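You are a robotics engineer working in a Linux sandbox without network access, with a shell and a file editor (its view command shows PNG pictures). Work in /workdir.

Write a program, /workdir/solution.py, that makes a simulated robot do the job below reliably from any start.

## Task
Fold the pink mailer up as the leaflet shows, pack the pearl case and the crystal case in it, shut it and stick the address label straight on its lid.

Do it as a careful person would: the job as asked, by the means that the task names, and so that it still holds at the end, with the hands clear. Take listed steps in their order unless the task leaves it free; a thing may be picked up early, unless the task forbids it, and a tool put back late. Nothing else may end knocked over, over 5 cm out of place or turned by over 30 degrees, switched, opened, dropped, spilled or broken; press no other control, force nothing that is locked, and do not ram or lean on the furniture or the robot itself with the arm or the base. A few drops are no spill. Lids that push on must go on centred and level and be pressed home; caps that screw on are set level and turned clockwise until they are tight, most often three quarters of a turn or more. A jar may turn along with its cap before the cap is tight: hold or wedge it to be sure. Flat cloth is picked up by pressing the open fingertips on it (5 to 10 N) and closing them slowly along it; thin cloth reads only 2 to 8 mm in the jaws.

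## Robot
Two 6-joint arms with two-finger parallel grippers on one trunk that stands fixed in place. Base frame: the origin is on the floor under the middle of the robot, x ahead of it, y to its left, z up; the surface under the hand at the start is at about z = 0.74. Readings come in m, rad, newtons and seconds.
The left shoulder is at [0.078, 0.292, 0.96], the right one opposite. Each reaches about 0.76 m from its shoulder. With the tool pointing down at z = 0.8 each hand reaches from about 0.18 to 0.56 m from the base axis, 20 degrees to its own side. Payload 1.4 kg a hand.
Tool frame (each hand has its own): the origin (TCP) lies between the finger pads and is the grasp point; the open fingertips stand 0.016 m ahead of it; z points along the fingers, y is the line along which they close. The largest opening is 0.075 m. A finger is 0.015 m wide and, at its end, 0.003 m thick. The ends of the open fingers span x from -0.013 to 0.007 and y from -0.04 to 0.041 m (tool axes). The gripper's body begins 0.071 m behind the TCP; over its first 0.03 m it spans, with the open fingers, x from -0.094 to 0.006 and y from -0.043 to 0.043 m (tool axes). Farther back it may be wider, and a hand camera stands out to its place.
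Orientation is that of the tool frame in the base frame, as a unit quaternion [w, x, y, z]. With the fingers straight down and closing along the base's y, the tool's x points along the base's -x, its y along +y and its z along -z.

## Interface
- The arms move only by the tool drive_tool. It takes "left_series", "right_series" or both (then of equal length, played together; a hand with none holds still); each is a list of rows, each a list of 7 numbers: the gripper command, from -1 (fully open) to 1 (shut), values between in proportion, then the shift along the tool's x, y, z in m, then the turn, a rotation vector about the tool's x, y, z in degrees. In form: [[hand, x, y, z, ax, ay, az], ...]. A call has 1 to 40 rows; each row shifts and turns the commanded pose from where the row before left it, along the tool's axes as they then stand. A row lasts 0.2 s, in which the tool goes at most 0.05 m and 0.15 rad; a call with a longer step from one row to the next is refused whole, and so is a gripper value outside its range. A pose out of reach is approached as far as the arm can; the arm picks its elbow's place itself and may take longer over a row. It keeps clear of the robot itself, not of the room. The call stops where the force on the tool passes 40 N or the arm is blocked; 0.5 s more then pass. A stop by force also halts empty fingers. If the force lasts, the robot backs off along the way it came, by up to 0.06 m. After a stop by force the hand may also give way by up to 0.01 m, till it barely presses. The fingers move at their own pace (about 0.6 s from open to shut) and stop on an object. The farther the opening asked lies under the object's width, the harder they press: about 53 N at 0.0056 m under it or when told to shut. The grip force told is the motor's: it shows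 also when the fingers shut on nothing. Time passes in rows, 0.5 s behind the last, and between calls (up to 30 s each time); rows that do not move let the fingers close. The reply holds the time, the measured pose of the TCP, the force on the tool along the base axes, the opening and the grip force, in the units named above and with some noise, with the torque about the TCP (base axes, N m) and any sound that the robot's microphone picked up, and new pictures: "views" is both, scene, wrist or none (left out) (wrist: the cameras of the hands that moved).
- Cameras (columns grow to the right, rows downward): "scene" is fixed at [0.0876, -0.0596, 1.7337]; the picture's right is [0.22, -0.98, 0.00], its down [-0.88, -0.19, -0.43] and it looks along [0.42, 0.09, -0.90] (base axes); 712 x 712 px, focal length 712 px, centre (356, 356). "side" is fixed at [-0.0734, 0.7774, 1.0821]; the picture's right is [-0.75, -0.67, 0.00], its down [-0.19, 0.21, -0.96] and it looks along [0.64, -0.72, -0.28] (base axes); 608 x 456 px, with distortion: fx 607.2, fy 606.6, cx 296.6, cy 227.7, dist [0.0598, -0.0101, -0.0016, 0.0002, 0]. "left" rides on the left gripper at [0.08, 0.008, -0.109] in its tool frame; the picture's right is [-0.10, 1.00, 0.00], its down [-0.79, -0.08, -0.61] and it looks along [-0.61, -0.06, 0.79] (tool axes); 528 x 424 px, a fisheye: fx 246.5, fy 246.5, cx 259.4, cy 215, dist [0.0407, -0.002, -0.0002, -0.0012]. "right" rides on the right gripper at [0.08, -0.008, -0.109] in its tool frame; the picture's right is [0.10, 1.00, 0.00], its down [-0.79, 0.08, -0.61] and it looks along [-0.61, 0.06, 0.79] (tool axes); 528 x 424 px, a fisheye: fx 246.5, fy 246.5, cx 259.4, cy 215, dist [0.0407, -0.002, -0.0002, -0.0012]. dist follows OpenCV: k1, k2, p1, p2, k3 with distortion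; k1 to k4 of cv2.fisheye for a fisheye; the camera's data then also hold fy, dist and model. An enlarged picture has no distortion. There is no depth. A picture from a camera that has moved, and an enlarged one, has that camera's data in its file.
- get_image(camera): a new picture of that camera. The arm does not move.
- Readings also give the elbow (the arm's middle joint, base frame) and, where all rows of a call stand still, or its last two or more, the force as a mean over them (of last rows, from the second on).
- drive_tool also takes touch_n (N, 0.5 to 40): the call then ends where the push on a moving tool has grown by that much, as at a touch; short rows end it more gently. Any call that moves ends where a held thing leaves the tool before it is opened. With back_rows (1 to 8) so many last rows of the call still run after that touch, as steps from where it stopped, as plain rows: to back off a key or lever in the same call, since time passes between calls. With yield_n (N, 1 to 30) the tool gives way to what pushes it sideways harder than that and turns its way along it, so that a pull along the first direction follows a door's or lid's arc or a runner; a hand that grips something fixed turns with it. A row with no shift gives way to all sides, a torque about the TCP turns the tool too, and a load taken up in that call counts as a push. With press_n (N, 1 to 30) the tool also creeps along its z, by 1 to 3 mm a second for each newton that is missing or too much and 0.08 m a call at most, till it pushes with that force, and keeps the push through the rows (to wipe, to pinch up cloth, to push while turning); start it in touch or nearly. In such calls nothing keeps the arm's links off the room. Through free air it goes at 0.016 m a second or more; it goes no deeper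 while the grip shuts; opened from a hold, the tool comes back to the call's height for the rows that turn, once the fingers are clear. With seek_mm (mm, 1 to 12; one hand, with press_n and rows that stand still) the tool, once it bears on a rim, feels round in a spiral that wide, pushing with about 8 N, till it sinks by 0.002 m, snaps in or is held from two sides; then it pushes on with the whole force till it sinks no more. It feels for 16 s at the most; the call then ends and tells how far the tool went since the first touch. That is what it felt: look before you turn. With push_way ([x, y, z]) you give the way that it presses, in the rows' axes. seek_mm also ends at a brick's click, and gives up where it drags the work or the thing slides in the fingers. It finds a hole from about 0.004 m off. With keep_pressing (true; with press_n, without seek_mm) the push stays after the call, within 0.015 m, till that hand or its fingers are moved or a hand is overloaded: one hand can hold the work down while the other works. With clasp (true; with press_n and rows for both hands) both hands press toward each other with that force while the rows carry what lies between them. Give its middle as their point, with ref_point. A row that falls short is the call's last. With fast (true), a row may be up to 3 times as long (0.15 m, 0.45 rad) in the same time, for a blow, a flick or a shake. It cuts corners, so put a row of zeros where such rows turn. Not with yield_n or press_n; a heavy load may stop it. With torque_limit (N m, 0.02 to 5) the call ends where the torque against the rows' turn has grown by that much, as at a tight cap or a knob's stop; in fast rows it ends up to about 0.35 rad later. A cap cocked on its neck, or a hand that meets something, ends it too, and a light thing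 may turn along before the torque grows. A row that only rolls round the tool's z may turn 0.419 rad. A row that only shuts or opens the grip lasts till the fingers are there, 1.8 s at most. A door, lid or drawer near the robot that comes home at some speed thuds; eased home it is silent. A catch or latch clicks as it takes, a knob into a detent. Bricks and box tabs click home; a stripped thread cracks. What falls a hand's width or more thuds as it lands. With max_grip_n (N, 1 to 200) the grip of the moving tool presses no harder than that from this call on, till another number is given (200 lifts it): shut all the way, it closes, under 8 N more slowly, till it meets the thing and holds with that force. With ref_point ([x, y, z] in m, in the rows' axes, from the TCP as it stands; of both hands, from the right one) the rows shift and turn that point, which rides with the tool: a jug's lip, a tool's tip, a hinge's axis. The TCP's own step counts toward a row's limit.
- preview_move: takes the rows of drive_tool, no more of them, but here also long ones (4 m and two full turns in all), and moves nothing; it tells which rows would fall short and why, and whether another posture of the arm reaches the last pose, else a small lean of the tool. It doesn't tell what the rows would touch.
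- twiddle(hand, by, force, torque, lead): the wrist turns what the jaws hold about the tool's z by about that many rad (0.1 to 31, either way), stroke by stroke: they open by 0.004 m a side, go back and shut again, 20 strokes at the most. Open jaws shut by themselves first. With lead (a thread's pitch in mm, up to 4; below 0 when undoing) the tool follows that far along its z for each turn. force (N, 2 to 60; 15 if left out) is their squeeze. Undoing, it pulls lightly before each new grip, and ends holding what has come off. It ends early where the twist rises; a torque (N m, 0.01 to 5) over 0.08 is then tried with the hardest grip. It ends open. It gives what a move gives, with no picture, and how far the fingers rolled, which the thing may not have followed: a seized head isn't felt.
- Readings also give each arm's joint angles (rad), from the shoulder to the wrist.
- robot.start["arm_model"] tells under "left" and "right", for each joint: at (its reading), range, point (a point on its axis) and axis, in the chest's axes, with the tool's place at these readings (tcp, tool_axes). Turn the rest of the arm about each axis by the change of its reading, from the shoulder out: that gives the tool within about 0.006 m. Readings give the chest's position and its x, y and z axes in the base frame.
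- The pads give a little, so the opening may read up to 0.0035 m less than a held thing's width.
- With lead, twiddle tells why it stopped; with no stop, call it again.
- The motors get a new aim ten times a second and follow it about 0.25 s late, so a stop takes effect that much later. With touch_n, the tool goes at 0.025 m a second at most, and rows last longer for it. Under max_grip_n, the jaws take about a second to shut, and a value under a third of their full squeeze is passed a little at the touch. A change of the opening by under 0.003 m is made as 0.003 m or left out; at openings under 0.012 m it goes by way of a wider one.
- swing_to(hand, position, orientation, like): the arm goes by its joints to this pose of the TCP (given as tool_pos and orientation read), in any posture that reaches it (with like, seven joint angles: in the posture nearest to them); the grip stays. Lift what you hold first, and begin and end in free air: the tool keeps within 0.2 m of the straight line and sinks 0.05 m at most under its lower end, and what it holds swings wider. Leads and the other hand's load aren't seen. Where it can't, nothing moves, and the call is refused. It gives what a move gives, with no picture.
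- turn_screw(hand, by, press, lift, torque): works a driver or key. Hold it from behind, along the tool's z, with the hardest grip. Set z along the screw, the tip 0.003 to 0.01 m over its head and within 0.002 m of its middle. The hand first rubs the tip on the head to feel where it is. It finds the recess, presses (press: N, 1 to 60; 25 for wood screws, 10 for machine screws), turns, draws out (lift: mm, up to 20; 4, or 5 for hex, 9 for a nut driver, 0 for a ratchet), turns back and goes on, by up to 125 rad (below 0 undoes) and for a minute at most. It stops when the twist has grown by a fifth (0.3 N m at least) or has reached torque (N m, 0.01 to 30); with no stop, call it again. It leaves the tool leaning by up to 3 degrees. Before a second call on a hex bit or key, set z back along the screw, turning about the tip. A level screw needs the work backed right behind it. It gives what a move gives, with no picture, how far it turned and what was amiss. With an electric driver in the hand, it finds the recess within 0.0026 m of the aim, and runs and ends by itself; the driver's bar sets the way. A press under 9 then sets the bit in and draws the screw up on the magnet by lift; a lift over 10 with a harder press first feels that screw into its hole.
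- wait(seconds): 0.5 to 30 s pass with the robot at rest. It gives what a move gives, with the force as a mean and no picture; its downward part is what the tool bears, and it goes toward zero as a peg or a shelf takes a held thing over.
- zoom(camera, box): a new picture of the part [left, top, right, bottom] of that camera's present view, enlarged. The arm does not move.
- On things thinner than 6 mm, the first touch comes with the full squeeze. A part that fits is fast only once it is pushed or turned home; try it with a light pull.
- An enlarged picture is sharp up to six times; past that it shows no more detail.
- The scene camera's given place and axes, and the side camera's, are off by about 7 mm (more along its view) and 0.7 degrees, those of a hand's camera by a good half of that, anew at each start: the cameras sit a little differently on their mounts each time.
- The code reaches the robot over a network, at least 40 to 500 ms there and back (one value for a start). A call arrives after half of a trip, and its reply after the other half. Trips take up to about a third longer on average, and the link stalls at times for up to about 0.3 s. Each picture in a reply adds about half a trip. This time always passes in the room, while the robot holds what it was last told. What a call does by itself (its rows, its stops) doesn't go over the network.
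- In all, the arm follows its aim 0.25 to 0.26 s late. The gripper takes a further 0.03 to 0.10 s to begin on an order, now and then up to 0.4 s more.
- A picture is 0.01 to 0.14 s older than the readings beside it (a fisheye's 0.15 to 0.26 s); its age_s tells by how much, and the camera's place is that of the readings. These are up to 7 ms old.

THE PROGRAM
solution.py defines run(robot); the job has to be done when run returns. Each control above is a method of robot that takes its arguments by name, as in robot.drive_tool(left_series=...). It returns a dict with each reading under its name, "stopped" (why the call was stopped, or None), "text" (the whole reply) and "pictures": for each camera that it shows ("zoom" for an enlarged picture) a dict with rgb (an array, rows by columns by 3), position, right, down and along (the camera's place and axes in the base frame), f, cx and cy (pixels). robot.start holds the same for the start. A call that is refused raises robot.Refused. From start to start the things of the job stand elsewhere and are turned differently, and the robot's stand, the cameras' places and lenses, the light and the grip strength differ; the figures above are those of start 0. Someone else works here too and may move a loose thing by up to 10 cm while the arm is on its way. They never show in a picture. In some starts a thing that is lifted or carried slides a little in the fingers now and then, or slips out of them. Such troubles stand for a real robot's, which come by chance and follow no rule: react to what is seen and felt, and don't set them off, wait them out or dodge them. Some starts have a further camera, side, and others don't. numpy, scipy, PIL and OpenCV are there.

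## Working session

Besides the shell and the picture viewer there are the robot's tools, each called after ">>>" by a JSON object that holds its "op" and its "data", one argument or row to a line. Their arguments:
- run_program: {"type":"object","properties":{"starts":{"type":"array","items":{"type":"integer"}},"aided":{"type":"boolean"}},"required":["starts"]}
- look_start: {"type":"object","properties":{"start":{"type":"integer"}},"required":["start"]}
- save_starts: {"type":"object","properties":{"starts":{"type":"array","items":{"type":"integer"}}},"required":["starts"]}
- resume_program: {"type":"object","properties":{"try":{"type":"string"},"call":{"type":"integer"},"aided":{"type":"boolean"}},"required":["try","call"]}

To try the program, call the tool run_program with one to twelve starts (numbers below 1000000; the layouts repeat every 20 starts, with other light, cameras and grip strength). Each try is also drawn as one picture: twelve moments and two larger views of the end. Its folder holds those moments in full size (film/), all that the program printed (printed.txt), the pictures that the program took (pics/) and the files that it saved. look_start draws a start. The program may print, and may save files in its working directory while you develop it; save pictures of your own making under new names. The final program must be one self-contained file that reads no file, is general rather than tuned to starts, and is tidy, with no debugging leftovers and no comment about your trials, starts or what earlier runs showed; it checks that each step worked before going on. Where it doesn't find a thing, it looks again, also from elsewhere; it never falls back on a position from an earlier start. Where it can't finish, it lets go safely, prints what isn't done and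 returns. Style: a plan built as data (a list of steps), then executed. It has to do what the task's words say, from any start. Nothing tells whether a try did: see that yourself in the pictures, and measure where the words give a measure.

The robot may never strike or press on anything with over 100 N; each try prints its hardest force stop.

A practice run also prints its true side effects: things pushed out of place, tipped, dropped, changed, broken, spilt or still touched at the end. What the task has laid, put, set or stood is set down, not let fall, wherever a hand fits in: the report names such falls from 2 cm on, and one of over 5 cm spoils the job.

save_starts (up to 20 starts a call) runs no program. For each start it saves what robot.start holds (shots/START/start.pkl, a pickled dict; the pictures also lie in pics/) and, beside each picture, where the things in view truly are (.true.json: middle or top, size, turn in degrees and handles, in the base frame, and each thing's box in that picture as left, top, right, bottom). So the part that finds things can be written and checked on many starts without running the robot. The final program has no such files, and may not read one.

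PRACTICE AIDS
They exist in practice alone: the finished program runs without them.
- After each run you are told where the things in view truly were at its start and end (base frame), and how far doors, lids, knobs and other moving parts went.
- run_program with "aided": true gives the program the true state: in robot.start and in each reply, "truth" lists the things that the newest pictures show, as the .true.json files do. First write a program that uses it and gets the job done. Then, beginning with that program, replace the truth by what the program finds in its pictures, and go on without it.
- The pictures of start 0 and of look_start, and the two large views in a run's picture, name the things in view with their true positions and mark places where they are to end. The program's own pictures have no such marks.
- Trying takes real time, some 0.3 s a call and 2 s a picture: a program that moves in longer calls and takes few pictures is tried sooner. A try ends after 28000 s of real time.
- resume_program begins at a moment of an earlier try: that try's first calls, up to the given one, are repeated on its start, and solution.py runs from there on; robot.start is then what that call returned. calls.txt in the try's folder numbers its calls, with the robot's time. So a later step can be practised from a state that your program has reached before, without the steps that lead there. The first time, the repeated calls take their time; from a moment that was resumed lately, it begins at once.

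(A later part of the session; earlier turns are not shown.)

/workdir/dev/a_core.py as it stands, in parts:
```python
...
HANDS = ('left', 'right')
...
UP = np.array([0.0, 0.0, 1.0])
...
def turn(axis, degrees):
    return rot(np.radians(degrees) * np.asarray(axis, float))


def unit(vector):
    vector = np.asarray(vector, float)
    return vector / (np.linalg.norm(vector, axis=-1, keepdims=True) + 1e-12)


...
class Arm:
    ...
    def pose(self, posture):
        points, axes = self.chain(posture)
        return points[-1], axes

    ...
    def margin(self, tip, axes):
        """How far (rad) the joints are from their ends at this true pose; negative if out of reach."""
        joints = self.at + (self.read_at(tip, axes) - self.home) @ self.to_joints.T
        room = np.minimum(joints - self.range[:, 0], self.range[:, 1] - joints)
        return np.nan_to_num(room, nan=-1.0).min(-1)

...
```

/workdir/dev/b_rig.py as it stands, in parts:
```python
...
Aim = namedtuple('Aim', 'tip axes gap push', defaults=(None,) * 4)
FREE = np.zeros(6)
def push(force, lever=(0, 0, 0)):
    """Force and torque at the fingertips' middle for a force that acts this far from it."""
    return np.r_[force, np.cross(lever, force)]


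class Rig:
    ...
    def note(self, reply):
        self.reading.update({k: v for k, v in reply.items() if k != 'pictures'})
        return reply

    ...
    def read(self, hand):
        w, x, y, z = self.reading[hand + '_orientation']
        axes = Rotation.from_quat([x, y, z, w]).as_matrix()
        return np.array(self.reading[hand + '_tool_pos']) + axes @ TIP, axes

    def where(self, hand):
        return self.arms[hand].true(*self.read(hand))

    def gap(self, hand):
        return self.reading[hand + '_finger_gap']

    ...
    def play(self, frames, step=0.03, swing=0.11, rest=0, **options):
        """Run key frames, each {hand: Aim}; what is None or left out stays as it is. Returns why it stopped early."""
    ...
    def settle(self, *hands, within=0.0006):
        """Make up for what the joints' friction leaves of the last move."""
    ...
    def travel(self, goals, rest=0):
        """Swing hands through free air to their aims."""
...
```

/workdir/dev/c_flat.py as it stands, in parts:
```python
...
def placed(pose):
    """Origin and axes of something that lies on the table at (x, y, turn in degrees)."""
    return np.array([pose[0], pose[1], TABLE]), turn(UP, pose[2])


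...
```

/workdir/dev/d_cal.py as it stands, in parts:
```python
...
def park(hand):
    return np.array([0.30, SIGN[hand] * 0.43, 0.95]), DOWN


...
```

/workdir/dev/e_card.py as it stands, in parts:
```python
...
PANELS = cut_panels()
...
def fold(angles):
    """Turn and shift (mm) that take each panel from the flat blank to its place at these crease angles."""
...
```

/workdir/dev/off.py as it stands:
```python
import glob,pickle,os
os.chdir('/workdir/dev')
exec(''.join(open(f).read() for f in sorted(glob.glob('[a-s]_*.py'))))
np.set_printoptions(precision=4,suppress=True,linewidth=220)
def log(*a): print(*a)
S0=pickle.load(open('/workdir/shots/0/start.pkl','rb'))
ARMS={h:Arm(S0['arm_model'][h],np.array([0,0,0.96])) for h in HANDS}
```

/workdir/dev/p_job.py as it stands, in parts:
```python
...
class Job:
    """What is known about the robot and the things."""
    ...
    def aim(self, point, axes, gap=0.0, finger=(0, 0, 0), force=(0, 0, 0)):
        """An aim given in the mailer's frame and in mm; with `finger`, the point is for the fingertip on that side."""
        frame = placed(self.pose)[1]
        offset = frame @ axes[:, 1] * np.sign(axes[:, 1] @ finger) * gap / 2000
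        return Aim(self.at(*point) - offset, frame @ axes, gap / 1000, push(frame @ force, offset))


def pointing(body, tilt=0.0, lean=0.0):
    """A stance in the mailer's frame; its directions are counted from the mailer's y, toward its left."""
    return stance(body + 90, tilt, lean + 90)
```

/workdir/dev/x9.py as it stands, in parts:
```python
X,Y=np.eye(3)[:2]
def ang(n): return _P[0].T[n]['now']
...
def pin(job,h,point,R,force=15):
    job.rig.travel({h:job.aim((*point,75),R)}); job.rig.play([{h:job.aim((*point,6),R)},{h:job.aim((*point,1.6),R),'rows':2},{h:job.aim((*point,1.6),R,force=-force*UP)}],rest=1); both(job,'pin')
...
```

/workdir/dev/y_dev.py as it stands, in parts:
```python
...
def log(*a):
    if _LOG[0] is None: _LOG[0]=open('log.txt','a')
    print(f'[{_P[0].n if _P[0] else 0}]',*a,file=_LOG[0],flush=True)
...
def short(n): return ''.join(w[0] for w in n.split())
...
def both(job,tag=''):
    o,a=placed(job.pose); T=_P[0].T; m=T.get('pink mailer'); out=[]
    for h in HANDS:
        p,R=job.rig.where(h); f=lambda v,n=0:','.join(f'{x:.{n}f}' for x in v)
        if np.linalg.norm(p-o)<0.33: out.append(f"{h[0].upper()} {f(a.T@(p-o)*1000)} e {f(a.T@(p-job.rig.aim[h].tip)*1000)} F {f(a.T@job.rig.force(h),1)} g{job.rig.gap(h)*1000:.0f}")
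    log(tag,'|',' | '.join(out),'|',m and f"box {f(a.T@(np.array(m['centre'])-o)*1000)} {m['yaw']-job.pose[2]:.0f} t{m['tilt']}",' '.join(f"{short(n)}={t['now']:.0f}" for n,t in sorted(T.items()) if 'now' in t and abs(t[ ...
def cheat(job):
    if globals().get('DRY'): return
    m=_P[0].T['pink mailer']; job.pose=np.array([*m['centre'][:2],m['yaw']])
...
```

>>> {"op": "resume_program", "data": {
  "try": "026_start15",
  "call": 49,
  "aided": true
}}

```text
start 15: the program ran to its end; ended at 351 s after 106 calls; force stops 0; side effects: none; picture: runs/033_start15/film.png
truly, at the start (base frame, m): pink mailer middle [0.354, 0.019, 0.741], turned -81.0 degrees; pearl case middle [0.572, 0.284, 0.748], turned 77.0 degrees; pink mailer inside top [0.358, 0.019, 0.742], turned -81.0 degrees; crystal case middle [0.456, 0.288, 0.748], turned 117.0 degrees; address label middle [0.562, -0.215, 0.815], turned -54.0 degrees; pink mailer right front ear middle [0.294, -0.104, 0.741], turned to -0.0 degrees (shut 90.0, open 0.0); pink mailer right outer wall middle [0.372, -0.1, 0.741], turned to -0.0 degrees (shut 90.0, open 0.0); pink mailer right wall top middle [0.377, -0.129, 0.741], turned to 0.0 degrees (shut 90.0, open 0.0); pink mailer right inner wall middle [0.382, -0.158, 0.741], turned to 0.0 degrees (shut 90.0, open 0.0); pink mailer front wall middle [0.276, 0.006, 0.741], turned to 0.0 degrees (shut 90.0, open 0.0); pink mailer right back ear middle [0.448, -0.08, 0.741], turned to 0.0 degrees (shut 90.0, open 0.0); pink mailer back wall middle [0.433, 0.031, 0.741], turned to -0.0 degrees (shut 90.0, open 0.0); pink mailer left inner wall middle [0.327, 0.196, 0.741], turned to 0.0 degrees (shut 90.0, open 0.0); pink mailer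 left wall top middle [0.331, 0.166, 0.741], turned to 0.0 degrees (shut 90.0, open 0.0); pink mailer left outer wall middle [0.336, 0.137, 0.741], turned to -0.0 degrees (shut 90.0, open 0.0); pink mailer right lid wing middle [0.527, -0.058, 0.741], turned to 0.0 degrees (shut 90.0, open 0.0)
truly, at the end (base frame, m): pink mailer middle [0.371, 0.003, 0.741], turned -93.0 degrees; pearl case middle [0.572, 0.284, 0.748], turned 77.0 degrees; pink mailer inside top [0.375, 0.003, 0.743], turned -93.0 degrees; crystal case middle [0.456, 0.288, 0.748], turned 117.0 degrees; address label middle [0.562, -0.215, 0.815], turned -54.0 degrees; pink mailer front wall middle [0.305, 0.007, 0.765], turned to 59.2 degrees (shut 90.0, open 0.0); pink mailer left front ear middle [0.312, 0.118, 0.764], turned to 0.1 degrees (shut 90.0, open 0.0); pink mailer left outer wall middle [0.378, 0.122, 0.741], turned to 0.1 degrees (shut 90.0, open 0.0); pink mailer left wall top middle [0.38, 0.152, 0.741], turned to -0.9 degrees (shut 90.0, open 0.0); pink mailer left inner wall middle [0.381, 0.18, 0.751], turned to 21.7 degrees (shut 90.0, open 0.0); pink mailer right front ear middle [0.3, -0.105, 0.764], turned to 0.0 degrees (shut 90.0, open 0.0); pink mailer back wall middle [0.451, -0.002, 0.741], turned to 0.1 degrees (shut 90.0, open 0.0); pink mailer left back ear middle [0.455, 0.11, 0.741], turned to 0.3 degrees (shut 90.0, open 0.0); pink mailer right outer wall middle [0.364, -0.116, 0.741], turned to 0.1 degrees (shut 90.0, open 0.0); pink mailer right wall top middle [0.363, -0.146, 0.741], turned to -0.8 degrees (shut 90.0, open 0.0); pink mailer right back ear middle [0.443, -0.113, 0.741], turned to 0.4 degrees (shut 90.0, open 0.0)
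truly, parts that move: pink mailer right front ear turns from 90 (shut) to 0 (open) degrees: -0 at the start, -0 to -0 on the way, 0 at the end; pink mailer right outer wall turns from 90 (shut) to 0 (open) degrees: -0 at the start, -0.2 to 0.3 on the way, 0.1 at the end; pink mailer right wall top turns from 90 (shut) to 0 (open) degrees: 0 at the start, -1.6 to 0.4 on the way, -0.8 at the end; pink mailer right inner wall turns from 90 (shut) to 0 (open) degrees: 0 at the start, 0 to 53.3 on the way, 22 at the end; pink mailer front wall turns from 90 (shut) to 0 (open) degrees: 0 at the start, 0 to 115.3 on the way, 59.2 at the end; pink mailer right back ear turns from 90 (shut) to 0 (open) degrees: 0 at the start, 0 to 0.4 on the way, 0.4 at the end; pink mailer back wall turns from 90 (shut) to 0 (open) degrees: -0 at the start, -0.3 to 0.1 on the way, 0.1 at the end; pink mailer left inner wall turns from 90 (shut) to 0 (open) degrees: 0 at the start, 0 to 52.4 on the way, 21.7 at the end
```

```bash
cd /workdir/dev; ./lg | grep -v ' T end'
```

```text
/workdir/runs/033_start15
[49] === step 1 drag
[51] down | L -112,74,1 e 0,-1,-0 F -0.2,-0.4,6.4 g0 | R 112,73,1 e 0,-2,-0 F 0.4,-1.3,3.3 g0 | box -1,1,1 0 t0 
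[52] dragged | L -104,91,2 e 8,16,0 F 1.8,4.1,9.6 g0 | R 110,82,2 e -2,7,0 F 0.3,2.5,6.9 g0 | box 15,29,1 0 t0 
[53] up | L -112,74,59 e 0,-1,-1 F 0.3,0.8,-1.0 g0 | R 111,76,59 e -1,1,-1 F -0.5,-1.0,-1.0 g0 | box 14,26,1 -1 t0 
[55] down | L -112,74,2 e 0,-1,-0 F -0.8,-0.5,9.1 g0 | R 112,75,2 e 0,0,1 F 1.0,0.8,5.7 g0 | box 0,0,1 0 t0 
[56] dragged | L -106,82,2 e 6,7,0 F 2.9,2.6,9.1 g0 | R 118,79,2 e 6,4,1 F 3.1,2.0,7.5 g0 | box 7,8,1 -1 t0 
[57] up | L -109,74,58 e 3,-1,-2 F 0.2,0.1,-0.8 g0 | R 113,76,59 e 1,1,-1 F 0.8,1.0,-0.6 g0 | box 7,7,1 -1 t0 
[59] down | L -111,73,2 e 1,-2,0 F 0.6,-0.5,4.6 g0 | R 113,74,2 e 1,-1,0 F -0.2,-0.1,6.4 g0 | box 0,0,1 0 t0 
[60] dragged | L -106,81,1 e 6,6,-0 F 2.7,2.3,12.1 g0 | R 118,77,2 e 6,2,1 F 4.4,1.5,8.5 g0 | box 7,7,1 -1 t0 
[61] up | L -110,75,59 e 2,-0,-1 F 1.0,1.2,-0.9 g0 | R 112,74,58 e 0,-1,-2 F 0.4,-0.9,-0.7 g0 | box 6,6,1 -1 t0 
[62] === step 2 tuck
[69] flip 0.0 | L -51,209,12 e -1,2,-2 F -1.1,5.2,14.8 g28 | box 2,-7,1 1 t0 
[71] off | L -50,219,86 e -0,2,-0 F 0.1,-0.7,-0.3 g40 | box 3,-8,1 1 t0 
[73] straddle | L -50,224,9 e 0,1,-1 F -0.0,-1.4,-0.4 g60 | box 0,0,1 0 t0 
[74] half | L -49,217,6 e 1,-0,-2 F 0.6,1.3,0.6 g26 | box 0,0,1 0 t0 
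[75] pinched | L -49,207,4 e 1,-1,-1 F 0.8,1.6,-0.6 g0 | box 0,0,1 0 t0 
[76] bent 20 T [0.01, 0.01, -0.04] | L -49,205,3 e 1,-1,-1 F 0.3,0.8,-1.2 g0 | box 0,0,1 0 t0 
[77]  back | L -49,208,5 e 1,0,1 F -0.8,-1.2,0.8 g0 | box 0,0,1 0 t0 
[78]  free | L -49,208,5 e 1,0,1 F -0.5,-1.6,0.7 g16 | box 0,0,1 0 t0 
[80] bent 20 T [0.05, 0.0, -0.03] | L -49,206,4 e 1,-1,-0 F -0.3,0.7,-0.2 g0 | box 0,0,1 0 t0 
[81]  back | L -49,208,6 e 1,0,1 F -0.5,-1.8,0.1 g0 | box 0,0,1 0 t0 
[82]  free | L -49,208,6 e 1,0,1 F 0.1,0.3,0.4 g16 | box 0,0,1 0 t0 
[84] bent 20 T [0.0, 0.01, 0.02] | L -49,206,3 e 1,-1,-1 F 0.1,0.8,-0.3 g0 | box 0,0,1 0 t0 
[86]  back | L -48,207,5 e 2,-1,1 F -0.5,-0.5,0.2 g0 | box 0,0,1 0 t0 
[87]  free | L -48,207,5 e 2,-1,0 F 0.5,0.2,0.1 g16 | box 0,0,1 0 t0 
[89] bent 30 T [-0.03, -0.01, -0.02] | L -49,205,3 e 1,-1,-1 F 1.0,0.8,-1.1 g0 | box 0,0,1 0 t0 
[90]  back | L -49,206,6 e 1,-1,1 F -0.4,-0.8,0.1 g0 | box 0,0,1 0 t0 
[91]  free | L -49,207,5 e 1,-1,1 F -0.8,-0.3,-0.2 g16 | box 0,0,1 0 t0 
[93] slid | L -50,206,4 e 0,-1,-1 F -0.9,-0.3,0.2 g0 | box 8,-13,1 0 t0 
[94] === step 3 drag
[96] down | L -111,73,2 e 1,-2,0 F -0.9,0.0,10.3 g0 | R 112,72,2 e -0,-3,0 F 0.7,-1.2,8.0 g0 | box 0,0,1 0 t0 
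[97] dragged | L -113,69,1 e -1,-6,-0 F -1.8,-3.2,5.1 g0 | R 111,71,2 e -1,-4,0 F -0.4,-2.2,5.0 g0 | box -14,-16,1 -1 t0 
[98] up | L -110,74,58 e 2,-1,-2 F -1.1,-1.9,-0.7 g0 | R 111,73,58 e -1,-2,-2 F -0.3,0.5,-0.9 g0 | box -14,-16,1 -1 t0 
[99] === step 4 inner
[108] flip 7.7 | L -160,3,18 e -1,3,-2 F 1.6,1.6,16.4 g49 | box 6,1,1 0 t0 liw=52
[110] off | L -172,0,85 e -2,0,0 F -0.2,-0.3,-0.8 g61 | box 6,0,1 0 t0 liw=22
[119] flip 10.1 | R 161,2,19 e 1,2,-2 F -1.5,2.4,17.4 g49 | box -6,2,1 0 t0 riw=53
[121] off | R 170,2,84 e -1,2,-1 F -0.1,0.8,-0.5 g61 | box -7,1,1 0 t0 riw=22
[122] === step 5 front
[131] flip 0.0 | L -53,-58,11 e 2,5,-8 F 2.0,1.5,14.5 g35 | box 1,8,1 -1 t0 fw=10 liw=22
[133] off | L -54,-63,78 e 1,0,0 F 0.8,-0.3,-0.7 g48 | box 2,9,1 -1 t0 fw=10 liw=22
[136] pin | L -54,-88,56 e 1,-1,0 F 0.8,0.8,0.5 g51 | R 36,17,-1 e 1,-3,-3 F 1.7,2.1,21.6 g0 | box 0,0,1 0 t0 fw=10 riw=22
[137] behind | L -53,-88,8 e 2,-1,0 F 0.1,0.0,0.9 g51 | R 36,17,-1 e 1,-3,-3 F 1.8,1.8,22.3 g0 | box 0,0,1 0 t0 fw=10 riw=22
[138] 12 | L -52,-78,7 e 3,1,1 F -0.5,-3.4,1.1 g51 | R 36,17,-1 e 1,-3,-3 F 1.2,1.2,21.3 g0 | box 0,0,1 0 t0 fw=10 riw=22
[139] 25 | L -52,-76,16 e 3,-1,-0 F 0.4,-3.5,-0.1 g51 | R 36,17,-1 e 1,-3,-3 F 1.0,1.3,21.9 g0 | box 0,0,1 0 t0 fw=20 riw=22
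[140] 40 | L -52,-71,25 e 3,-3,-1 F 0.4,-4.5,-1.8 g51 | R 36,17,-1 e 1,-3,-3 F 1.5,2.1,22.0 g0 | box 0,0,1 0 t0 fw=31 riw=22
[141] 55 | L -53,-64,33 e 2,-7,-1 F 1.1,-5.3,0.0 g51 | R 36,17,-1 e 1,-3,-3 F 1.9,2.4,22.3 g0 | box 0,0,1 0 t0 fw=42 riw=22
[142] 70 | L -54,-57,38 e 1,-12,-1 F 0.3,-5.7,1.6 g51 | R 36,18,-1 e 1,-2,-3 F 2.3,2.7,22.1 g0 | box -0,1,1 0 t0 fw=52 riw=22
[143] 85 | L -54,-37,41 e 1,-5,1 F -0.4,-2.4,1.7 g51 | R 36,18,-1 e 1,-2,-3 F 2.0,2.7,22.2 g0 | box -1,1,1 0 t0 fw=75 liw=22 riw=22
[144] 100 | L -55,-23,39 e 0,-6,1 F -0.4,-4.0,1.5 g51 | R 36,18,-1 e 1,-2,-3 F 1.2,2.7,21.9 g0 | box -1,1,1 0 t0 fw=94 liw=22
[149] straddle | L -52,-62,12 e 3,-1,0 F 0.2,-0.7,0.0 g45 | box 2,12,1 -2 t0 fw=40 liw=22
[150] half | L -53,-61,9 e 2,1,1 F 1.0,1.4,1.6 g25 | box 2,14,1 -1 t0 fw=41 liw=22
[151] pinched | L -54,-45,8 e 1,7,3 F -0.8,0.3,4.3 g2 | box 2,9,1 0 t0 fw=87 liw=22
[152] bent 27 T [-0.14, -0.15, 0.08] | L -54,-50,7 e 1,1,3 F -0.9,0.2,4.8 g2 | box -1,1,1 0 t0 fw=115 liw=22
[153]  back | L -55,-53,8 e -0,-1,3 F -0.3,0.2,9.9 g2 | box -1,-0,1 0 t0 fw=90 liw=22
[154]  free | L -55,-53,8 e -0,-1,3 F 0.1,0.5,0.8 g16 | box -1,8,1 0 t0 fw=71 liw=22
```

```bash
cd /workdir; ls runs/033_start15 runs/033_start15/film; tail -3 runs/033_start15/calls.txt | cut -c1-200
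```

```text
runs/033_start15:
calls.txt
ck_02.pkl
ck_03.pkl
ck_04.pkl
ck_05.pkl
ck_06.pkl
film
film.png
log.txt
pics
printed.txt
rec.pkl
solution.py

runs/033_start15/film:
00_79s.png
01_92s.png
02_107s.png
03_126s.png
04_144s.png
05_160s.png
06_204s.png
07_229s.png
08_256s.png
09_286s.png
10_320s.png
11_351s.png
153 347.3 s drive_tool
154 349.3 s drive_tool
155 350.9 s drive_tool
```

View /workdir/runs/033_start15/film.png

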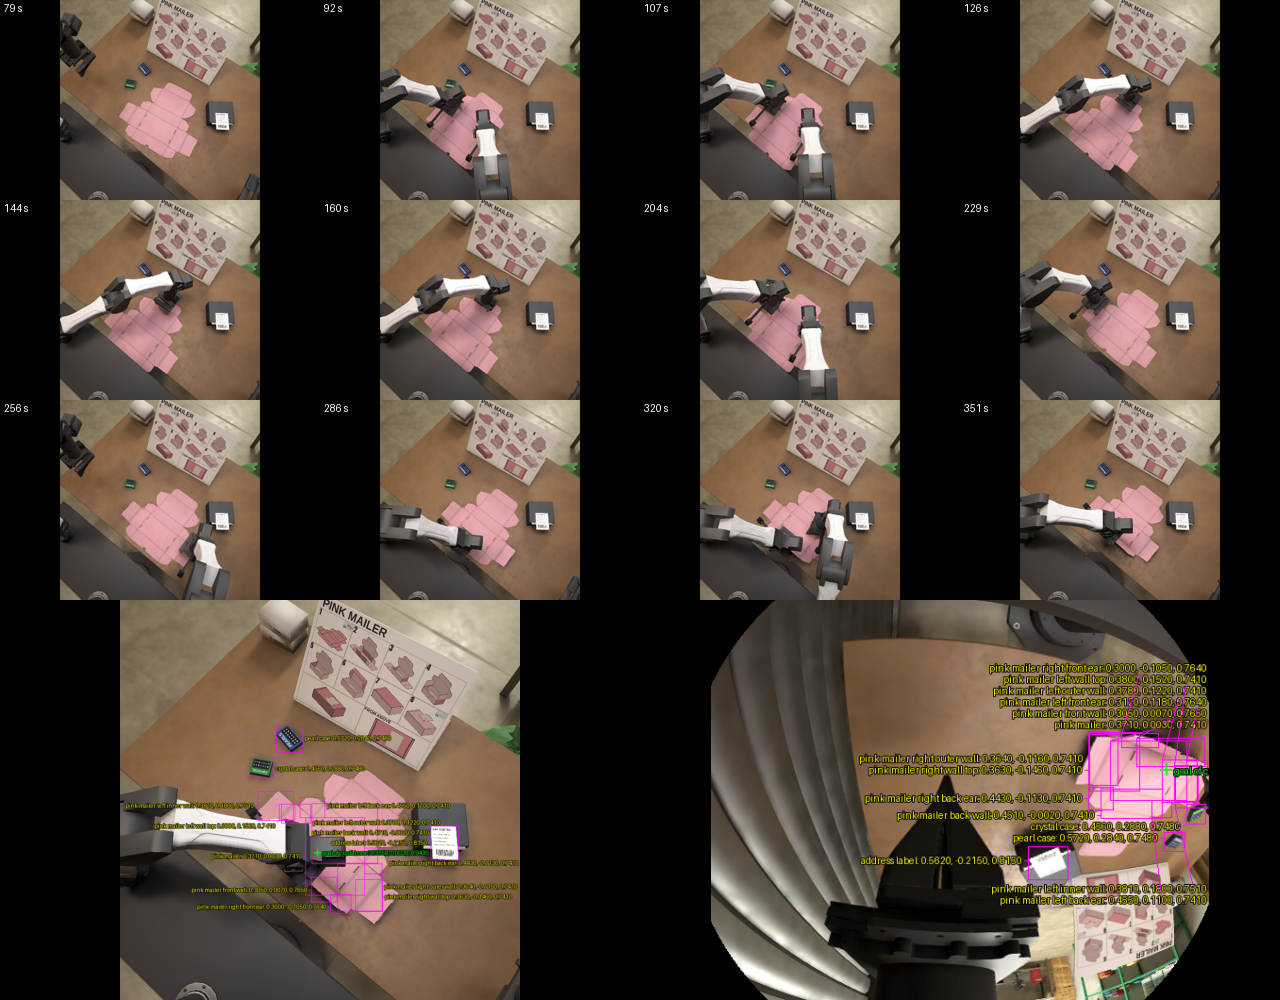

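```bash
cd /workdir/dev; python3 - <<'E'
s=open('x9.py').read()
s=s[:s.index('PLAN=[')]
open('x_lib.py.txt','w').write(s)
open('x10.py','w').write(s+'''
def law(job):
    h='left'; rig=job.rig; R=pointing(-90,20,180)
    def E(th,out=0,F=0):
        M=fold({'front':th})['front']; return job.aim(M[0]@[-55,-96,-2-out]+M[1],R,0,force=M[0]@UP*F)
    a=E(50,8); rig.travel({h:a._replace(tip=a.tip+0.06*UP)}); pin(job,'right',(45,25),pointing(20,30,-60)); rig.play([{h:a}]); now=50
    for th,hold in[(100,0),(115,0),(115,15),(115,30),(130,0),(130,0),(130,20),(145,0),(145,10),(160,0),(160,10)]:
        rig.play([{h:E(t,0,2.5)} for t in np.linspace(now,th,8)],rest=2); both(job,'at %d'%th)
        if hold: rig.note(rig.robot.wait(seconds=hold)); log('   held',hold,ang('front wall') if 'front wall' in _P[0].T else 0)
        now=th-72; rig.play([{h:E(t,2)} for t in np.linspace(th,now,8)],rest=2); log('   rest',ang('front wall') if 'front wall' in _P[0].T else 0)
        rig.robot.wait(seconds=5); log('   later',ang('front wall') if 'front wall' in _P[0].T else 0)
    rig.robot.wait(seconds=30); both(job,'end')
PLAN=[None]*6+[('law',law)]
PLAN=[p or ('',None) for p in PLAN]
''')
E
./bld -r 033 6 x10.py; ./dry
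```

```text
resume: try 033_start15 call 155
built 50574
dry ok
```

>>> {"op": "resume_program", "data": {
  "try": "033_start15",
  "call": 155,
  "aided": true
}}

```text
start 15: the program ran to its end; ended at 607 s after 43 calls; force stops 0; side effects: parcel is still touched; picture: runs/034_start15/film.png
truly, at the start (base frame, m): pink mailer middle [0.354, 0.019, 0.741], turned -81.0 degrees; pearl case middle [0.572, 0.284, 0.748], turned 77.0 degrees; pink mailer inside top [0.358, 0.019, 0.742], turned -81.0 degrees; crystal case middle [0.456, 0.288, 0.748], turned 117.0 degrees; address label middle [0.562, -0.215, 0.815], turned -54.0 degrees; pink mailer right front ear middle [0.294, -0.104, 0.741], turned to -0.0 degrees (shut 90.0, open 0.0); pink mailer right outer wall middle [0.372, -0.1, 0.741], turned to -0.0 degrees (shut 90.0, open 0.0); pink mailer right wall top middle [0.377, -0.129, 0.741], turned to 0.0 degrees (shut 90.0, open 0.0); pink mailer right inner wall middle [0.382, -0.158, 0.741], turned to 0.0 degrees (shut 90.0, open 0.0); pink mailer front wall middle [0.276, 0.006, 0.741], turned to 0.0 degrees (shut 90.0, open 0.0); pink mailer right back ear middle [0.448, -0.08, 0.741], turned to 0.0 degrees (shut 90.0, open 0.0); pink mailer back wall middle [0.433, 0.031, 0.741], turned to -0.0 degrees (shut 90.0, open 0.0); pink mailer left inner wall middle [0.327, 0.196, 0.741], turned to 0.0 degrees (shut 90.0, open 0.0); pink mailer left wall top middle [0.331, 0.166, 0.741], turned to 0.0 degrees (shut 90.0, open 0.0); pink mailer left outer wall middle [0.336, 0.137, 0.741], turned to -0.0 degrees (shut 90.0, open 0.0); pink mailer right lid wing middle [0.527, -0.058, 0.741], turned to 0.0 degrees (shut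 90.0, open 0.0)
truly, at the end (base frame, m): pink mailer middle [0.371, 0.004, 0.741], turned -94.0 degrees; pearl case middle [0.572, 0.284, 0.748], turned 77.0 degrees; pink mailer inside top [0.375, 0.004, 0.742], turned -94.0 degrees; crystal case middle [0.456, 0.288, 0.748], turned 117.0 degrees; address label middle [0.562, -0.215, 0.815], turned -54.0 degrees; pink mailer front wall middle [0.32, 0.008, 0.768], turned to 91.7 degrees (shut 90.0, open 0.0); pink mailer left front ear middle [0.317, 0.117, 0.767], turned to -26.8 degrees (shut 90.0, open 0.0); pink mailer right outer wall middle [0.363, -0.115, 0.741], turned to 0.1 degrees (shut 90.0, open 0.0); pink mailer back wall middle [0.45, -0.001, 0.741], turned to 0.0 degrees (shut 90.0, open 0.0); pink mailer right back ear middle [0.441, -0.113, 0.741], turned to 0.4 degrees (shut 90.0, open 0.0); pink mailer right wall top middle [0.361, -0.145, 0.741], turned to -0.7 degrees (shut 90.0, open 0.0); pink mailer right front ear middle [0.302, -0.101, 0.767], turned to -26.8 degrees (shut 90.0, open 0.0); pink mailer left outer wall middle [0.379, 0.123, 0.741], turned to 0.1 degrees (shut 90.0, open 0.0); pink mailer right inner wall middle [0.359, -0.173, 0.751], turned to 21.9 degrees (shut 90.0, open 0.0); pink mailer left wall top middle [0.381, 0.153, 0.741], turned to -0.7 degrees (shut 90.0, open 0.0); pink mailer right lid wing middle [0.522, -0.109, 0.741], turned to 0.2 degrees (shut 90.0, open 0.0)
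truly, parts that move: pink mailer right front ear turns from 90 (shut) to 0 (open) degrees: -0 at the start, -50.8 to -0 on the way, -26.8 at the end; pink mailer right outer wall turns from 90 (shut) to 0 (open) degrees: -0 at the start, -0.2 to 0.3 on the way, 0.1 at the end; pink mailer right wall top turns from 90 (shut) to 0 (open) degrees: 0 at the start, -1.6 to 0.4 on the way, -0.7 at the end; pink mailer right inner wall turns from 90 (shut) to 0 (open) degrees: 0 at the start, 0 to 53.3 on the way, 21.9 at the end; pink mailer front wall turns from 90 (shut) to 0 (open) degrees: 0 at the start, 0 to 153.6 on the way, 91.7 at the end; pink mailer right back ear turns from 90 (shut) to 0 (open) degrees: 0 at the start, 0 to 0.4 on the way, 0.4 at the end; pink mailer back wall turns from 90 (shut) to 0 (open) degrees: -0 at the start, -0.3 to 0.1 on the way, 0 at the end; pink mailer left inner wall turns from 90 (shut) to 0 (open) degrees: 0 at the start, 0 to 52.4 on the way, 21.7 at the end
```

```bash
cd /workdir/dev; ./lg | grep -v ' T end' | sed 's/| R [^|]*|/|/'
```

```text
/workdir/runs/034_start15
[155] === step 6 law
[158] pin | L -55,-91,87 e 0,-2,0 F 0.3,0.5,-0.5 g0 | box 0,0,1 0 t0 fw=59 riw=22
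[160] at 100 | L -52,-45,46 e 3,3,1 F 0.5,-1.2,0.4 g0 | box 0,0,1 0 t0 fw=101 riw=22
[161]    rest 59.2
[162]    later 59.2
[163] at 115 | L -52,-36,43 e 3,1,1 F -0.7,-2.8,1.7 g0 | box 0,0,1 0 t0 fw=112 riw=22
[164]    rest 61.2
[165]    later 61.2
[166] at 115 | L -53,-36,42 e 2,1,1 F -0.1,-1.5,0.4 g0 | box 0,0,1 0 t0 fw=113 riw=22
[167]    held 15 112.9
[168]    rest 65.4
[169]    later 65.4
[170] at 115 | L -52,-36,42 e 3,1,0 F 0.2,-2.1,0.9 g0 | box 0,0,1 0 t0 fw=113 riw=22
[171]    held 30 112.9
[172]    rest 65.4
[173]    later 65.4
[174] at 130 | L -53,-27,37 e 2,-1,1 F -0.3,-2.2,2.2 g0 | box 0,0,1 -1 t0 fw=125 liw=22 riw=22
[175]    rest 69.1
[176]    later 69.1
[177] at 130 | L -52,-25,36 e 3,1,0 F -1.0,-2.7,1.3 g0 | box 0,0,1 -1 t0 fw=128 riw=22
[178]    rest 71.6
[179]    later 71.6
[180] at 130 | L -53,-26,37 e 2,0,1 F -0.3,-2.0,2.1 g0 | box -1,-0,1 -1 t0 fw=126 riw=22
[181]    held 20 126.6
[182]    rest 74.5
[183]    later 74.5
[184] at 145 | L -53,-19,29 e 2,-0,1 F -0.4,-2.1,5.7 g0 | box -1,-0,1 -1 t0 fw=139 lfe=-6 rfe=-6 riw=22
[185]    rest 78.3
[186]    later 78.3
[187] at 145 | L -52,-18,30 e 3,0,2 F -0.5,-2.6,5.3 g0 | box -1,-0,1 -1 t0 fw=140 lfe=-7 rfe=-7 riw=22
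[188]    held 10 140.4
[189]    rest 83.5
[190]    later 83.5
[191] at 160 | L -54,-14,22 e 1,-2,3 F 2.1,-5.2,12.5 g0 | box -1,-0,1 -1 t0 fw=150 lfe=-29 rfe=-29 riw=22
[192]    rest 86.2
[193]    later 86.2
[194] at 160 | L -53,-13,21 e 2,-1,3 F 1.7,-4.3,10.4 g0 | box -1,-0,1 -1 t0 fw=151 lfe=-38 rfe=-38 riw=22
[195]    held 10 153.6
[196]    rest 91.7
[197]    later 91.7
[198] end | L -54,-61,42 e 1,-3,-2 F 1.2,0.1,0.4 g0 | box -1,-0,1 -1 t0 fw=92 lfe=-27 rfe=-27 riw=22
```

```bash
cd /workdir/dev
cat > x_base.py <<'E'
X,Y=np.eye(3)[:2]
def ang(n): return _P[0].T[n]['now'] if n in _P[0].T else np.nan
OTHER={'left':'right','right':'left'}
SIDE={'left':-1,'right':1}
def crease(name,along):
    _,p,w,o=PANELS[name]; n=np.array([*w,0.]); e=np.abs(np.cross(n,UP)); p=np.array([*p,0.])
    return p+e*along+1.6*UP,n,((np.array(o)-p[:2])@n[:2]).max()
def flip(job,h,name,along,body,most,d=3,press=14):
    rig=job.rig; H,n,L=crease(name,along); g=L+d; R=lambda a: turn(np.cross(n,UP),a)@pointing(body)
    heel=lambda out,z,F=0*UP: job.aim(H+n*(L+out)+(z-1.6)*UP,R(-4),g,n,F)
    rig.travel({h:heel(3,60)}); rig.play([{h:heel(3,4)}],rest=2); rig.settle(h)
    rig.play([{h:heel(3,0,-2*UP)},{h:heel(-2,0,-2*UP-2*n),'rows':7}],rest=1)
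    H=H+n*(placed(job.pose)[1].T@(rig.where(h)[0]-heel(0,0).tip)@n)*1000
    toe=lambda a,gap,F,z=0: job.aim(H-n*d+z*UP,R(a),gap,-n,-F*UP)
    rig.play([{h:toe(-1.5,g,press)._replace(push=push(-press*UP))}],rest=1)
    keep=lambda a: a._replace(gap=0.03)
    rig.play([{h:keep(Aim())}],rest=4,max_grip_n=11); g0=g=rig.gap(h)*1000
    rig.play([{h:keep(toe(a,g-d*(1-np.cos(np.radians(a)))-a/30,press))} for a in np.linspace(2,most,most//3)],rest=1); both(job,'flip %s L%.1f g0 %.1f grip %.1f'%(short(name),L,g0,rig.reading[h+'_grasp_force'])); g=rig.gap(h)*1000
    good=g>L-6 or globals().get('DRY')
    back=max(most*0.5,3)
    rig.play([{h:keep(toe(back,g,press*0.6))}],swing=0.08)
    rig.play([{h:toe(back,g+12,0,3),'rows':3},{h:toe(back,g+12,0,60)}],rest=1,max_grip_n=200); cheat(job); return good
def pin(job,h,point,R,force=14):
    job.rig.travel({h:job.aim((*point,85),R)}); job.rig.play([{h:job.aim((*point,6),R)},{h:job.aim((*point,1.6),R),'rows':2},{h:job.aim((*point,1.6),R,force=-force*UP)}],rest=1)
def unpin(job,h):
    a=job.rig.aim[h]; job.rig.play([{h:Aim(push=FREE)},{h:Aim(a.tip+0.09*UP)}]); job.rig.travel({h:park(h)})
def drag(job,goal):
    rig=job.rig; P={'left':(-112,75),'right':(112,75)}; start=job.pose; goal=np.array(goal)
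    p0={h:job.at(*P[h]) for h in HANDS}; job.pose=goal; way={h:placed(goal)[1].T@unit(job.at(*P[h])-p0[h]) for h in HANDS}; job.pose=start
    A=lambda z,N=0,mu=0:{h:job.aim((*P[h],z),pointing(0,10,180),force=N*(mu*way[h]-UP)) for h in HANDS}
    rig.travel(A(60)); rig.play([A(6),A(1.6)|{'rows':2},A(1.6,3)],rest=1); fr=[A(1.6,3,1)]
    for t in np.linspace(0,1,9)[1:]: job.pose=start+t*(goal-start); fr.append(A(1.6,3,1))
    rig.play(fr,step=0.008,rest=2); rig.play([A(1.6,2),A(1.6),A(60)]); both(job,'up'); cheat(job)
def drags(job,goal):
    goal=np.array(goal)
    for i in range(3):
        if np.linalg.norm(job.pose[:2]-goal[:2])<0.008 or (i and globals().get('DRY')): break
        drag(job,goal)
    job.rig.travel({h:park(h) for h in HANDS})
def lift(job,h,name,along,body,most):
    for i in range(3):
        if flip(job,h,name,along,body,most): return 0.5*(most-12)
def sweep(job,h,name,along,body,lean,first,last,pinned,hold=7):
    rig=job.rig; H,n,L=crease(name,along); H=H-0.8*UP; R=turn(np.cross(n,UP),-lean)@pointing(body); face=101-lean
    way=lambda a: n*np.cos(np.radians(a))+UP*np.sin(np.radians(a))
    def at(a,off=0,F=0,z=0):
        edge=H+L*way(a); b=max(a,face); depth=min(12,edge[2]-3) if a<90 else 12
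        return job.aim(edge-depth*way(b)-(2.5+off)*way(b+90)+z*UP,R,0,force=F*way(b+90))
    rig.travel({h:at(first,9,0,50)}); pin(job,OTHER[h],*pinned); rig.play([{h:at(first,9)}],rest=1)
    F=1.2 if 'ear' in name else 2.5
    rig.play([{h:at(first,0,F),'rows':3}]+[{h:at(a,0,F)} for a in np.arange(first+5,last+.1,5)]+[{h:at(last,0,F)}],rest=2); both(job,'swept '+short(name))
    rig.robot.wait(seconds=hold); rest=0.65*(last-12)
    rig.play([{h:at(a,2)} for a in np.linspace(last,rest-5,7)]+[{h:at(rest-5,8)},{h:at(rest-5,10,0,55)}],rest=1); both(job,'rest'); unpin(job,OTHER[h]); cheat(job)
def inner(job):
    for h in HANDS: lift(job,h,h+' inner',0,0,50); job.rig.travel({h:park(h)})
def back_ear(job,h):
    s=SIDE[h]; a=lift(job,h,h+' back ear',74,0,45); sweep(job,h,h+' back ear',74,0,25,a,163,((-s*45,0),pointing(0,25,s*90))); job.rig.travel({h:park(h)})
def front(job):
    a=lift(job,'left','front',-55,-90,38) or 10; sweep(job,'left','front',-55,-90,18,a,143,((45,25),pointing(20,30,-60))); job.rig.travel({'left':park('left')})
E
cat > x11.py <<'E'
PLAN=[('cal',calibrate),('drag',drags,(0.34,0.0,-90)),('inner',inner),('ear',back_ear,'left'),('ear',back_ear,'right'),('front',front)]
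E
python3 - <<'E'
s=open('y_dev.py').read(); s=s[:s.index('X,Y=np.eye')]; open('y_dev.py','w').write(s)
E
./bld -r 026 1 x_base.py x11.py; ./dry
```

```text
resume: try 026_start15 call 49
built 49054
Traceback , line 300, in play < , line 739, in _rec < , line 776, in flip < , line 800, in lift < , line 815, in back_ear < , line 755, in run sol.Trouble: a pose lies out of the left arm's reach
Traceback (most recent call last):
  File "<stdin>", line 1, in <module>
ValueError: substring not found
```

```bash
cd /workdir/dev; cat > t_r2.py <<'E'
exec(open('off.py').read())
job=Job.__new__(Job)
for xb in (0.28,0.30,0.32,0.34,0.36):
    job.pose=np.array([xb,0,-90]); out=[]
    for a in(20,25,30,35,40,45,50):
        H=np.array([-87,74,1.6]); n=np.array([-1,0,0]); R=turn(np.cross(n,UP),a)@pointing(0)
        m=job.aim(H,R,50,-n); out.append(ARMS['left'].margin(m.tip,m.axes))
    print(xb,np.round(out,2))
print(ARMS['left'].range.T, ARMS['left'].at, ARMS['left'].home, ARMS['left'].lengths, ARMS['left'].hand,ARMS['left'].foot); print(ARMS['left'].to_joints)
E
python3 t_r2.py
```

```text
0.28 [ 0.55  0.44  0.33  0.21  0.08 -0.07 -0.25]
0.3 [ 0.5   0.4   0.28  0.16  0.01 -0.16 -1.  ]
0.32 [ 0.45  0.34  0.22  0.08 -0.08 -1.   -1.  ]
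0.34 [ 0.39  0.27  0.14 -0.02 -1.   -1.   -1.  ]
0.36 [ 0.31  0.18  0.02 -1.   -1.   -1.   -1.  ]
[[-2.5831 -1.5359  0.0349 -1.5359  0.0349 -2.0595]
 [ 3.0194  2.0595  3.0543  1.5359  3.1067  2.0595]] [0.4369 0.1058 1.5338 1.5024 1.5732 0.4335] [-0.4368  1.4649  0.1717 -1.5712  0.0025 -0.4335] [0.02   0.264  0.2522 0.0741] [ 0.045  -0.0001  0.1823] [0.06 0.3  0.96]
[[-1. -0. -0. -0. -0. -0.]
 [-0. -1. -0. -0. -0. -0.]
 [-0.  1. -1. -0. -0. -0.]
 [-0. -0.  1. -1. -0. -0.]
 [ 0.  0.  0.  0.  1.  0.]
 [-0. -0. -0. -0. -0. -1.]]
```

```bash
cd /workdir/dev; sed -i "s/back ear',74,0,45)/back ear',72,0,33)/; s/'front',-55,-90,18,a/'front',-55,-90,12,a/" x_base.py; sed -i 's/0.34,0.0,-90/0.322,0.0,-90/' x11.py; sed -i 's/^def cheat(job):/def cheat(job):/' y_dev.py; ./bld -r 026 1 x_base.py x11.py; ./dry
```

```text
resume: try 026_start15 call 49
built 49055
dry ok
```

>>> {"op": "resume_program", "data": {
  "try": "026_start15",
  "call": 49,
  "aided": true
}}

```text
start 15: the program ran to its end; ended at 342 s after 93 calls; force stops 0; side effects: none; picture: runs/035_start15/film.png
truly, at the start (base frame, m): pink mailer middle [0.354, 0.019, 0.741], turned -81.0 degrees; pearl case middle [0.572, 0.284, 0.748], turned 77.0 degrees; pink mailer inside top [0.358, 0.019, 0.742], turned -81.0 degrees; crystal case middle [0.456, 0.288, 0.748], turned 117.0 degrees; address label middle [0.562, -0.215, 0.815], turned -54.0 degrees; pink mailer right front ear middle [0.294, -0.104, 0.741], turned to -0.0 degrees (shut 90.0, open 0.0); pink mailer right outer wall middle [0.372, -0.1, 0.741], turned to -0.0 degrees (shut 90.0, open 0.0); pink mailer right wall top middle [0.377, -0.129, 0.741], turned to 0.0 degrees (shut 90.0, open 0.0); pink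 mailer right inner wall middle [0.382, -0.158, 0.741], turned to 0.0 degrees (shut 90.0, open 0.0); pink mailer front wall middle [0.276, 0.006, 0.741], turned to 0.0 degrees (shut 90.0, open 0.0); pink mailer right back ear middle [0.448, -0.08, 0.741], turned to 0.0 degrees (shut 90.0, open 0.0); pink mailer back wall middle [0.433, 0.031, 0.741], turned to -0.0 degrees (shut 90.0, open 0.0); pink mailer left inner wall middle [0.327, 0.196, 0.741], turned to 0.0 degrees (shut 90.0, open 0.0); pink mailer left wall top middle [0.331, 0.166, 0.741], turned to 0.0 degrees (shut 90.0, open 0.0); pink mailer left outer wall middle [0.336, 0.137, 0.741], turned to -0.0 degrees (shut 90.0, open 0.0); pink mailer right lid wing middle [0.527, -0.058, 0.741], turned to 0.0 degrees (shut 90.0, open 0.0)
truly, at the end (base frame, m): pink mailer middle [0.337, -0.004, 0.741], turned -90.0 degrees; pearl case middle [0.572, 0.284, 0.748], turned 77.0 degrees; pink mailer inside top [0.341, -0.004, 0.743], turned -90.0 degrees; crystal case middle [0.456, 0.288, 0.748], turned 117.0 degrees; address label middle [0.562, -0.215, 0.815], turned -54.0 degrees; pink mailer front wall middle [0.259, -0.005, 0.752], turned to 22.6 degrees (shut 90.0, open 0.0); pink mailer left front ear middle [0.26, 0.107, 0.751], turned to 0.0 degrees (shut 90.0, open 0.0); pink mailer left outer wall middle [0.336, 0.115, 0.741], turned to 0.3 degrees (shut 90.0, open 0.0); pink mailer left wall top middle [0.336, 0.145, 0.742], turned to -0.9 degrees (shut 90.0, open 0.0); pink mailer left inner wall middle [0.336, 0.173, 0.751], turned to 21.4 degrees (shut 90.0, open 0.0); pink mailer right front ear middle [0.261, -0.117, 0.751], turned to 0.1 degrees (shut 90.0, open 0.0); pink mailer left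 back ear middle [0.414, 0.087, 0.764], turned to 86.8 degrees (shut 90.0, open 0.0); pink mailer back wall middle [0.416, -0.004, 0.741], turned to -0.1 degrees (shut 90.0, open 0.0); pink mailer right outer wall middle [0.337, -0.124, 0.741], turned to 0.3 degrees (shut 90.0, open 0.0); pink mailer right back ear middle [0.415, -0.091, 0.764], turned to 94.9 degrees (shut 90.0, open 0.0); pink mailer right wall top middle [0.338, -0.154, 0.742], turned to -1.1 degrees (shut 90.0, open 0.0)
truly, parts that move: pink mailer right front ear turns from 90 (shut) to 0 (open) degrees: -0 at the start, -0 to 0.1 on the way, 0.1 at the end; pink mailer right outer wall turns from 90 (shut) to 0 (open) degrees: -0 at the start, -0.1 to 0.3 on the way, 0.3 at the end; pink mailer right wall top turns from 90 (shut) to 0 (open) degrees: 0 at the start, -2.2 to 0.3 on the way, -1.1 at the end; pink mailer right inner wall turns from 90 (shut) to 0 (open) degrees: 0 at the start, 0 to 53.1 on the way, 18.1 at the end; pink mailer front wall turns from 90 (shut) to 0 (open) degrees: 0 at the start, 0 to 51.1 on the way, 22.6 at the end; pink mailer right back ear turns from 90 (shut) to 0 (open) degrees: 0 at the start, -0.1 to 159.8 on the way, 94.9 at the end; pink mailer back wall turns from 90 (shut) to 0 (open) degrees: -0 at the start, -0.1 to 0.1 on the way, -0.1 at the end; pink mailer left inner wall turns from 90 (shut) to 0 (open) degrees: 0 at the start, 0 to 53.5 on the way, 21.4 at the end
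```

```bash
cd /workdir/dev; ./lg | grep -v ' T end'
```

```text
/workdir/runs/035_start15
[49] === step 1 drag
[53] up | L -114,74,59 e -2,-1,-1 F 0.8,1.8,-0.7 g0 | R 110,75,59 e -2,-0,-1 F -0.3,-1.1,-0.8 g0 | box -5,10,1 3 t0 
[57] up | L -111,75,58 e 1,-0,-2 F 0.2,0.4,-0.9 g0 | R 113,75,60 e 1,-0,0 F -0.7,0.5,-1.4 g0 | box -3,5,1 1 t0 
[58] === step 2 inner
[67] flip li L52.3 g0 54.9 grip 10.8 | L -161,2,19 e -0,2,-2 F 4.6,3.5,17.5 g48 | box 5,-0,1 0 t0 liw=54
[77] flip ri L52.3 g0 51.2 grip 10.4 | R 168,-1,19 e 1,-1,-1 F -3.2,2.3,19.6 g49 | box 0,0,1 0 t0 riw=53
[80] === step 3 ear
[87] flip lbe L47.6 g0 50.4 grip 13.7 | L -104,72,11 e -2,-0,-4 F 3.7,3.8,20.4 g44 | box 3,-0,1 0 t0 lbe=37 liw=21
[94] swept lbe | L -56,73,14 e 0,-1,1 F -1.5,-0.4,1.3 g0 | R 47,-1,-1 e 2,-1,-2 F 2.8,1.0,21.2 g0 | box 0,0,1 0 t0 lbe=157
[96] rest | L -100,74,91 e -0,-0,-1 F -1.1,-1.4,0.2 g0 | R 46,-1,-1 e 1,-1,-2 F 2.6,1.6,21.9 g0 | box 0,0,1 0 t0 lbe=94 riw=18
[99] === step 4 ear
[107] flip rbe L47.6 g0 49.9 grip 10.8 | R 104,74,12 e 2,2,-2 F -2.9,5.2,18.9 g43 | box -3,0,1 0 t0 lbe=94 rbe=36 riw=18
[114] swept rbe | L -47,-0,-1 e -2,-0,-2 F -2.0,1.9,21.2 g0 | R 57,74,13 e 1,-0,-1 F 1.0,-0.3,1.3 g0 | box 0,0,1 0 t0 lbe=87 rbe=159
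[116] rest | L -47,-0,-1 e -2,-0,-2 F -3.3,0.5,22.4 g0 | R 100,75,90 e 0,1,-3 F -0.4,0.0,-0.4 g0 | box 0,0,1 0 t0 lbe=87 liw=21 rbe=95
[119] === step 5 front
[128] flip f L53.9 g0 56.2 grip 0.1 | L -53,-59,12 e 2,4,-6 F 0.9,0.3,12.3 g36 | box 0,6,1 0 t0 fw=11 lbe=87 liw=21 rbe=95
[139] flip f L53.9 g0 55.9 grip 8.5 | L -54,-66,16 e 1,-1,-3 F 2.8,1.4,18.6 g50 | box 1,4,1 -1 t0 fw=51 lbe=87 liw=21 rbe=95
[142]   !! ["left hand out of reach, approached as far as the arm can: row 5 (row 5: the arm would meet the robot's body; short by 0.009 m and 0.105 rad)"]
[142] Traceback , line 339, in travel < , line 807, in sweep < , line 817, in front < , line 755, in run <run_path>.Trouble: a hand was held up on its way: fell short
```

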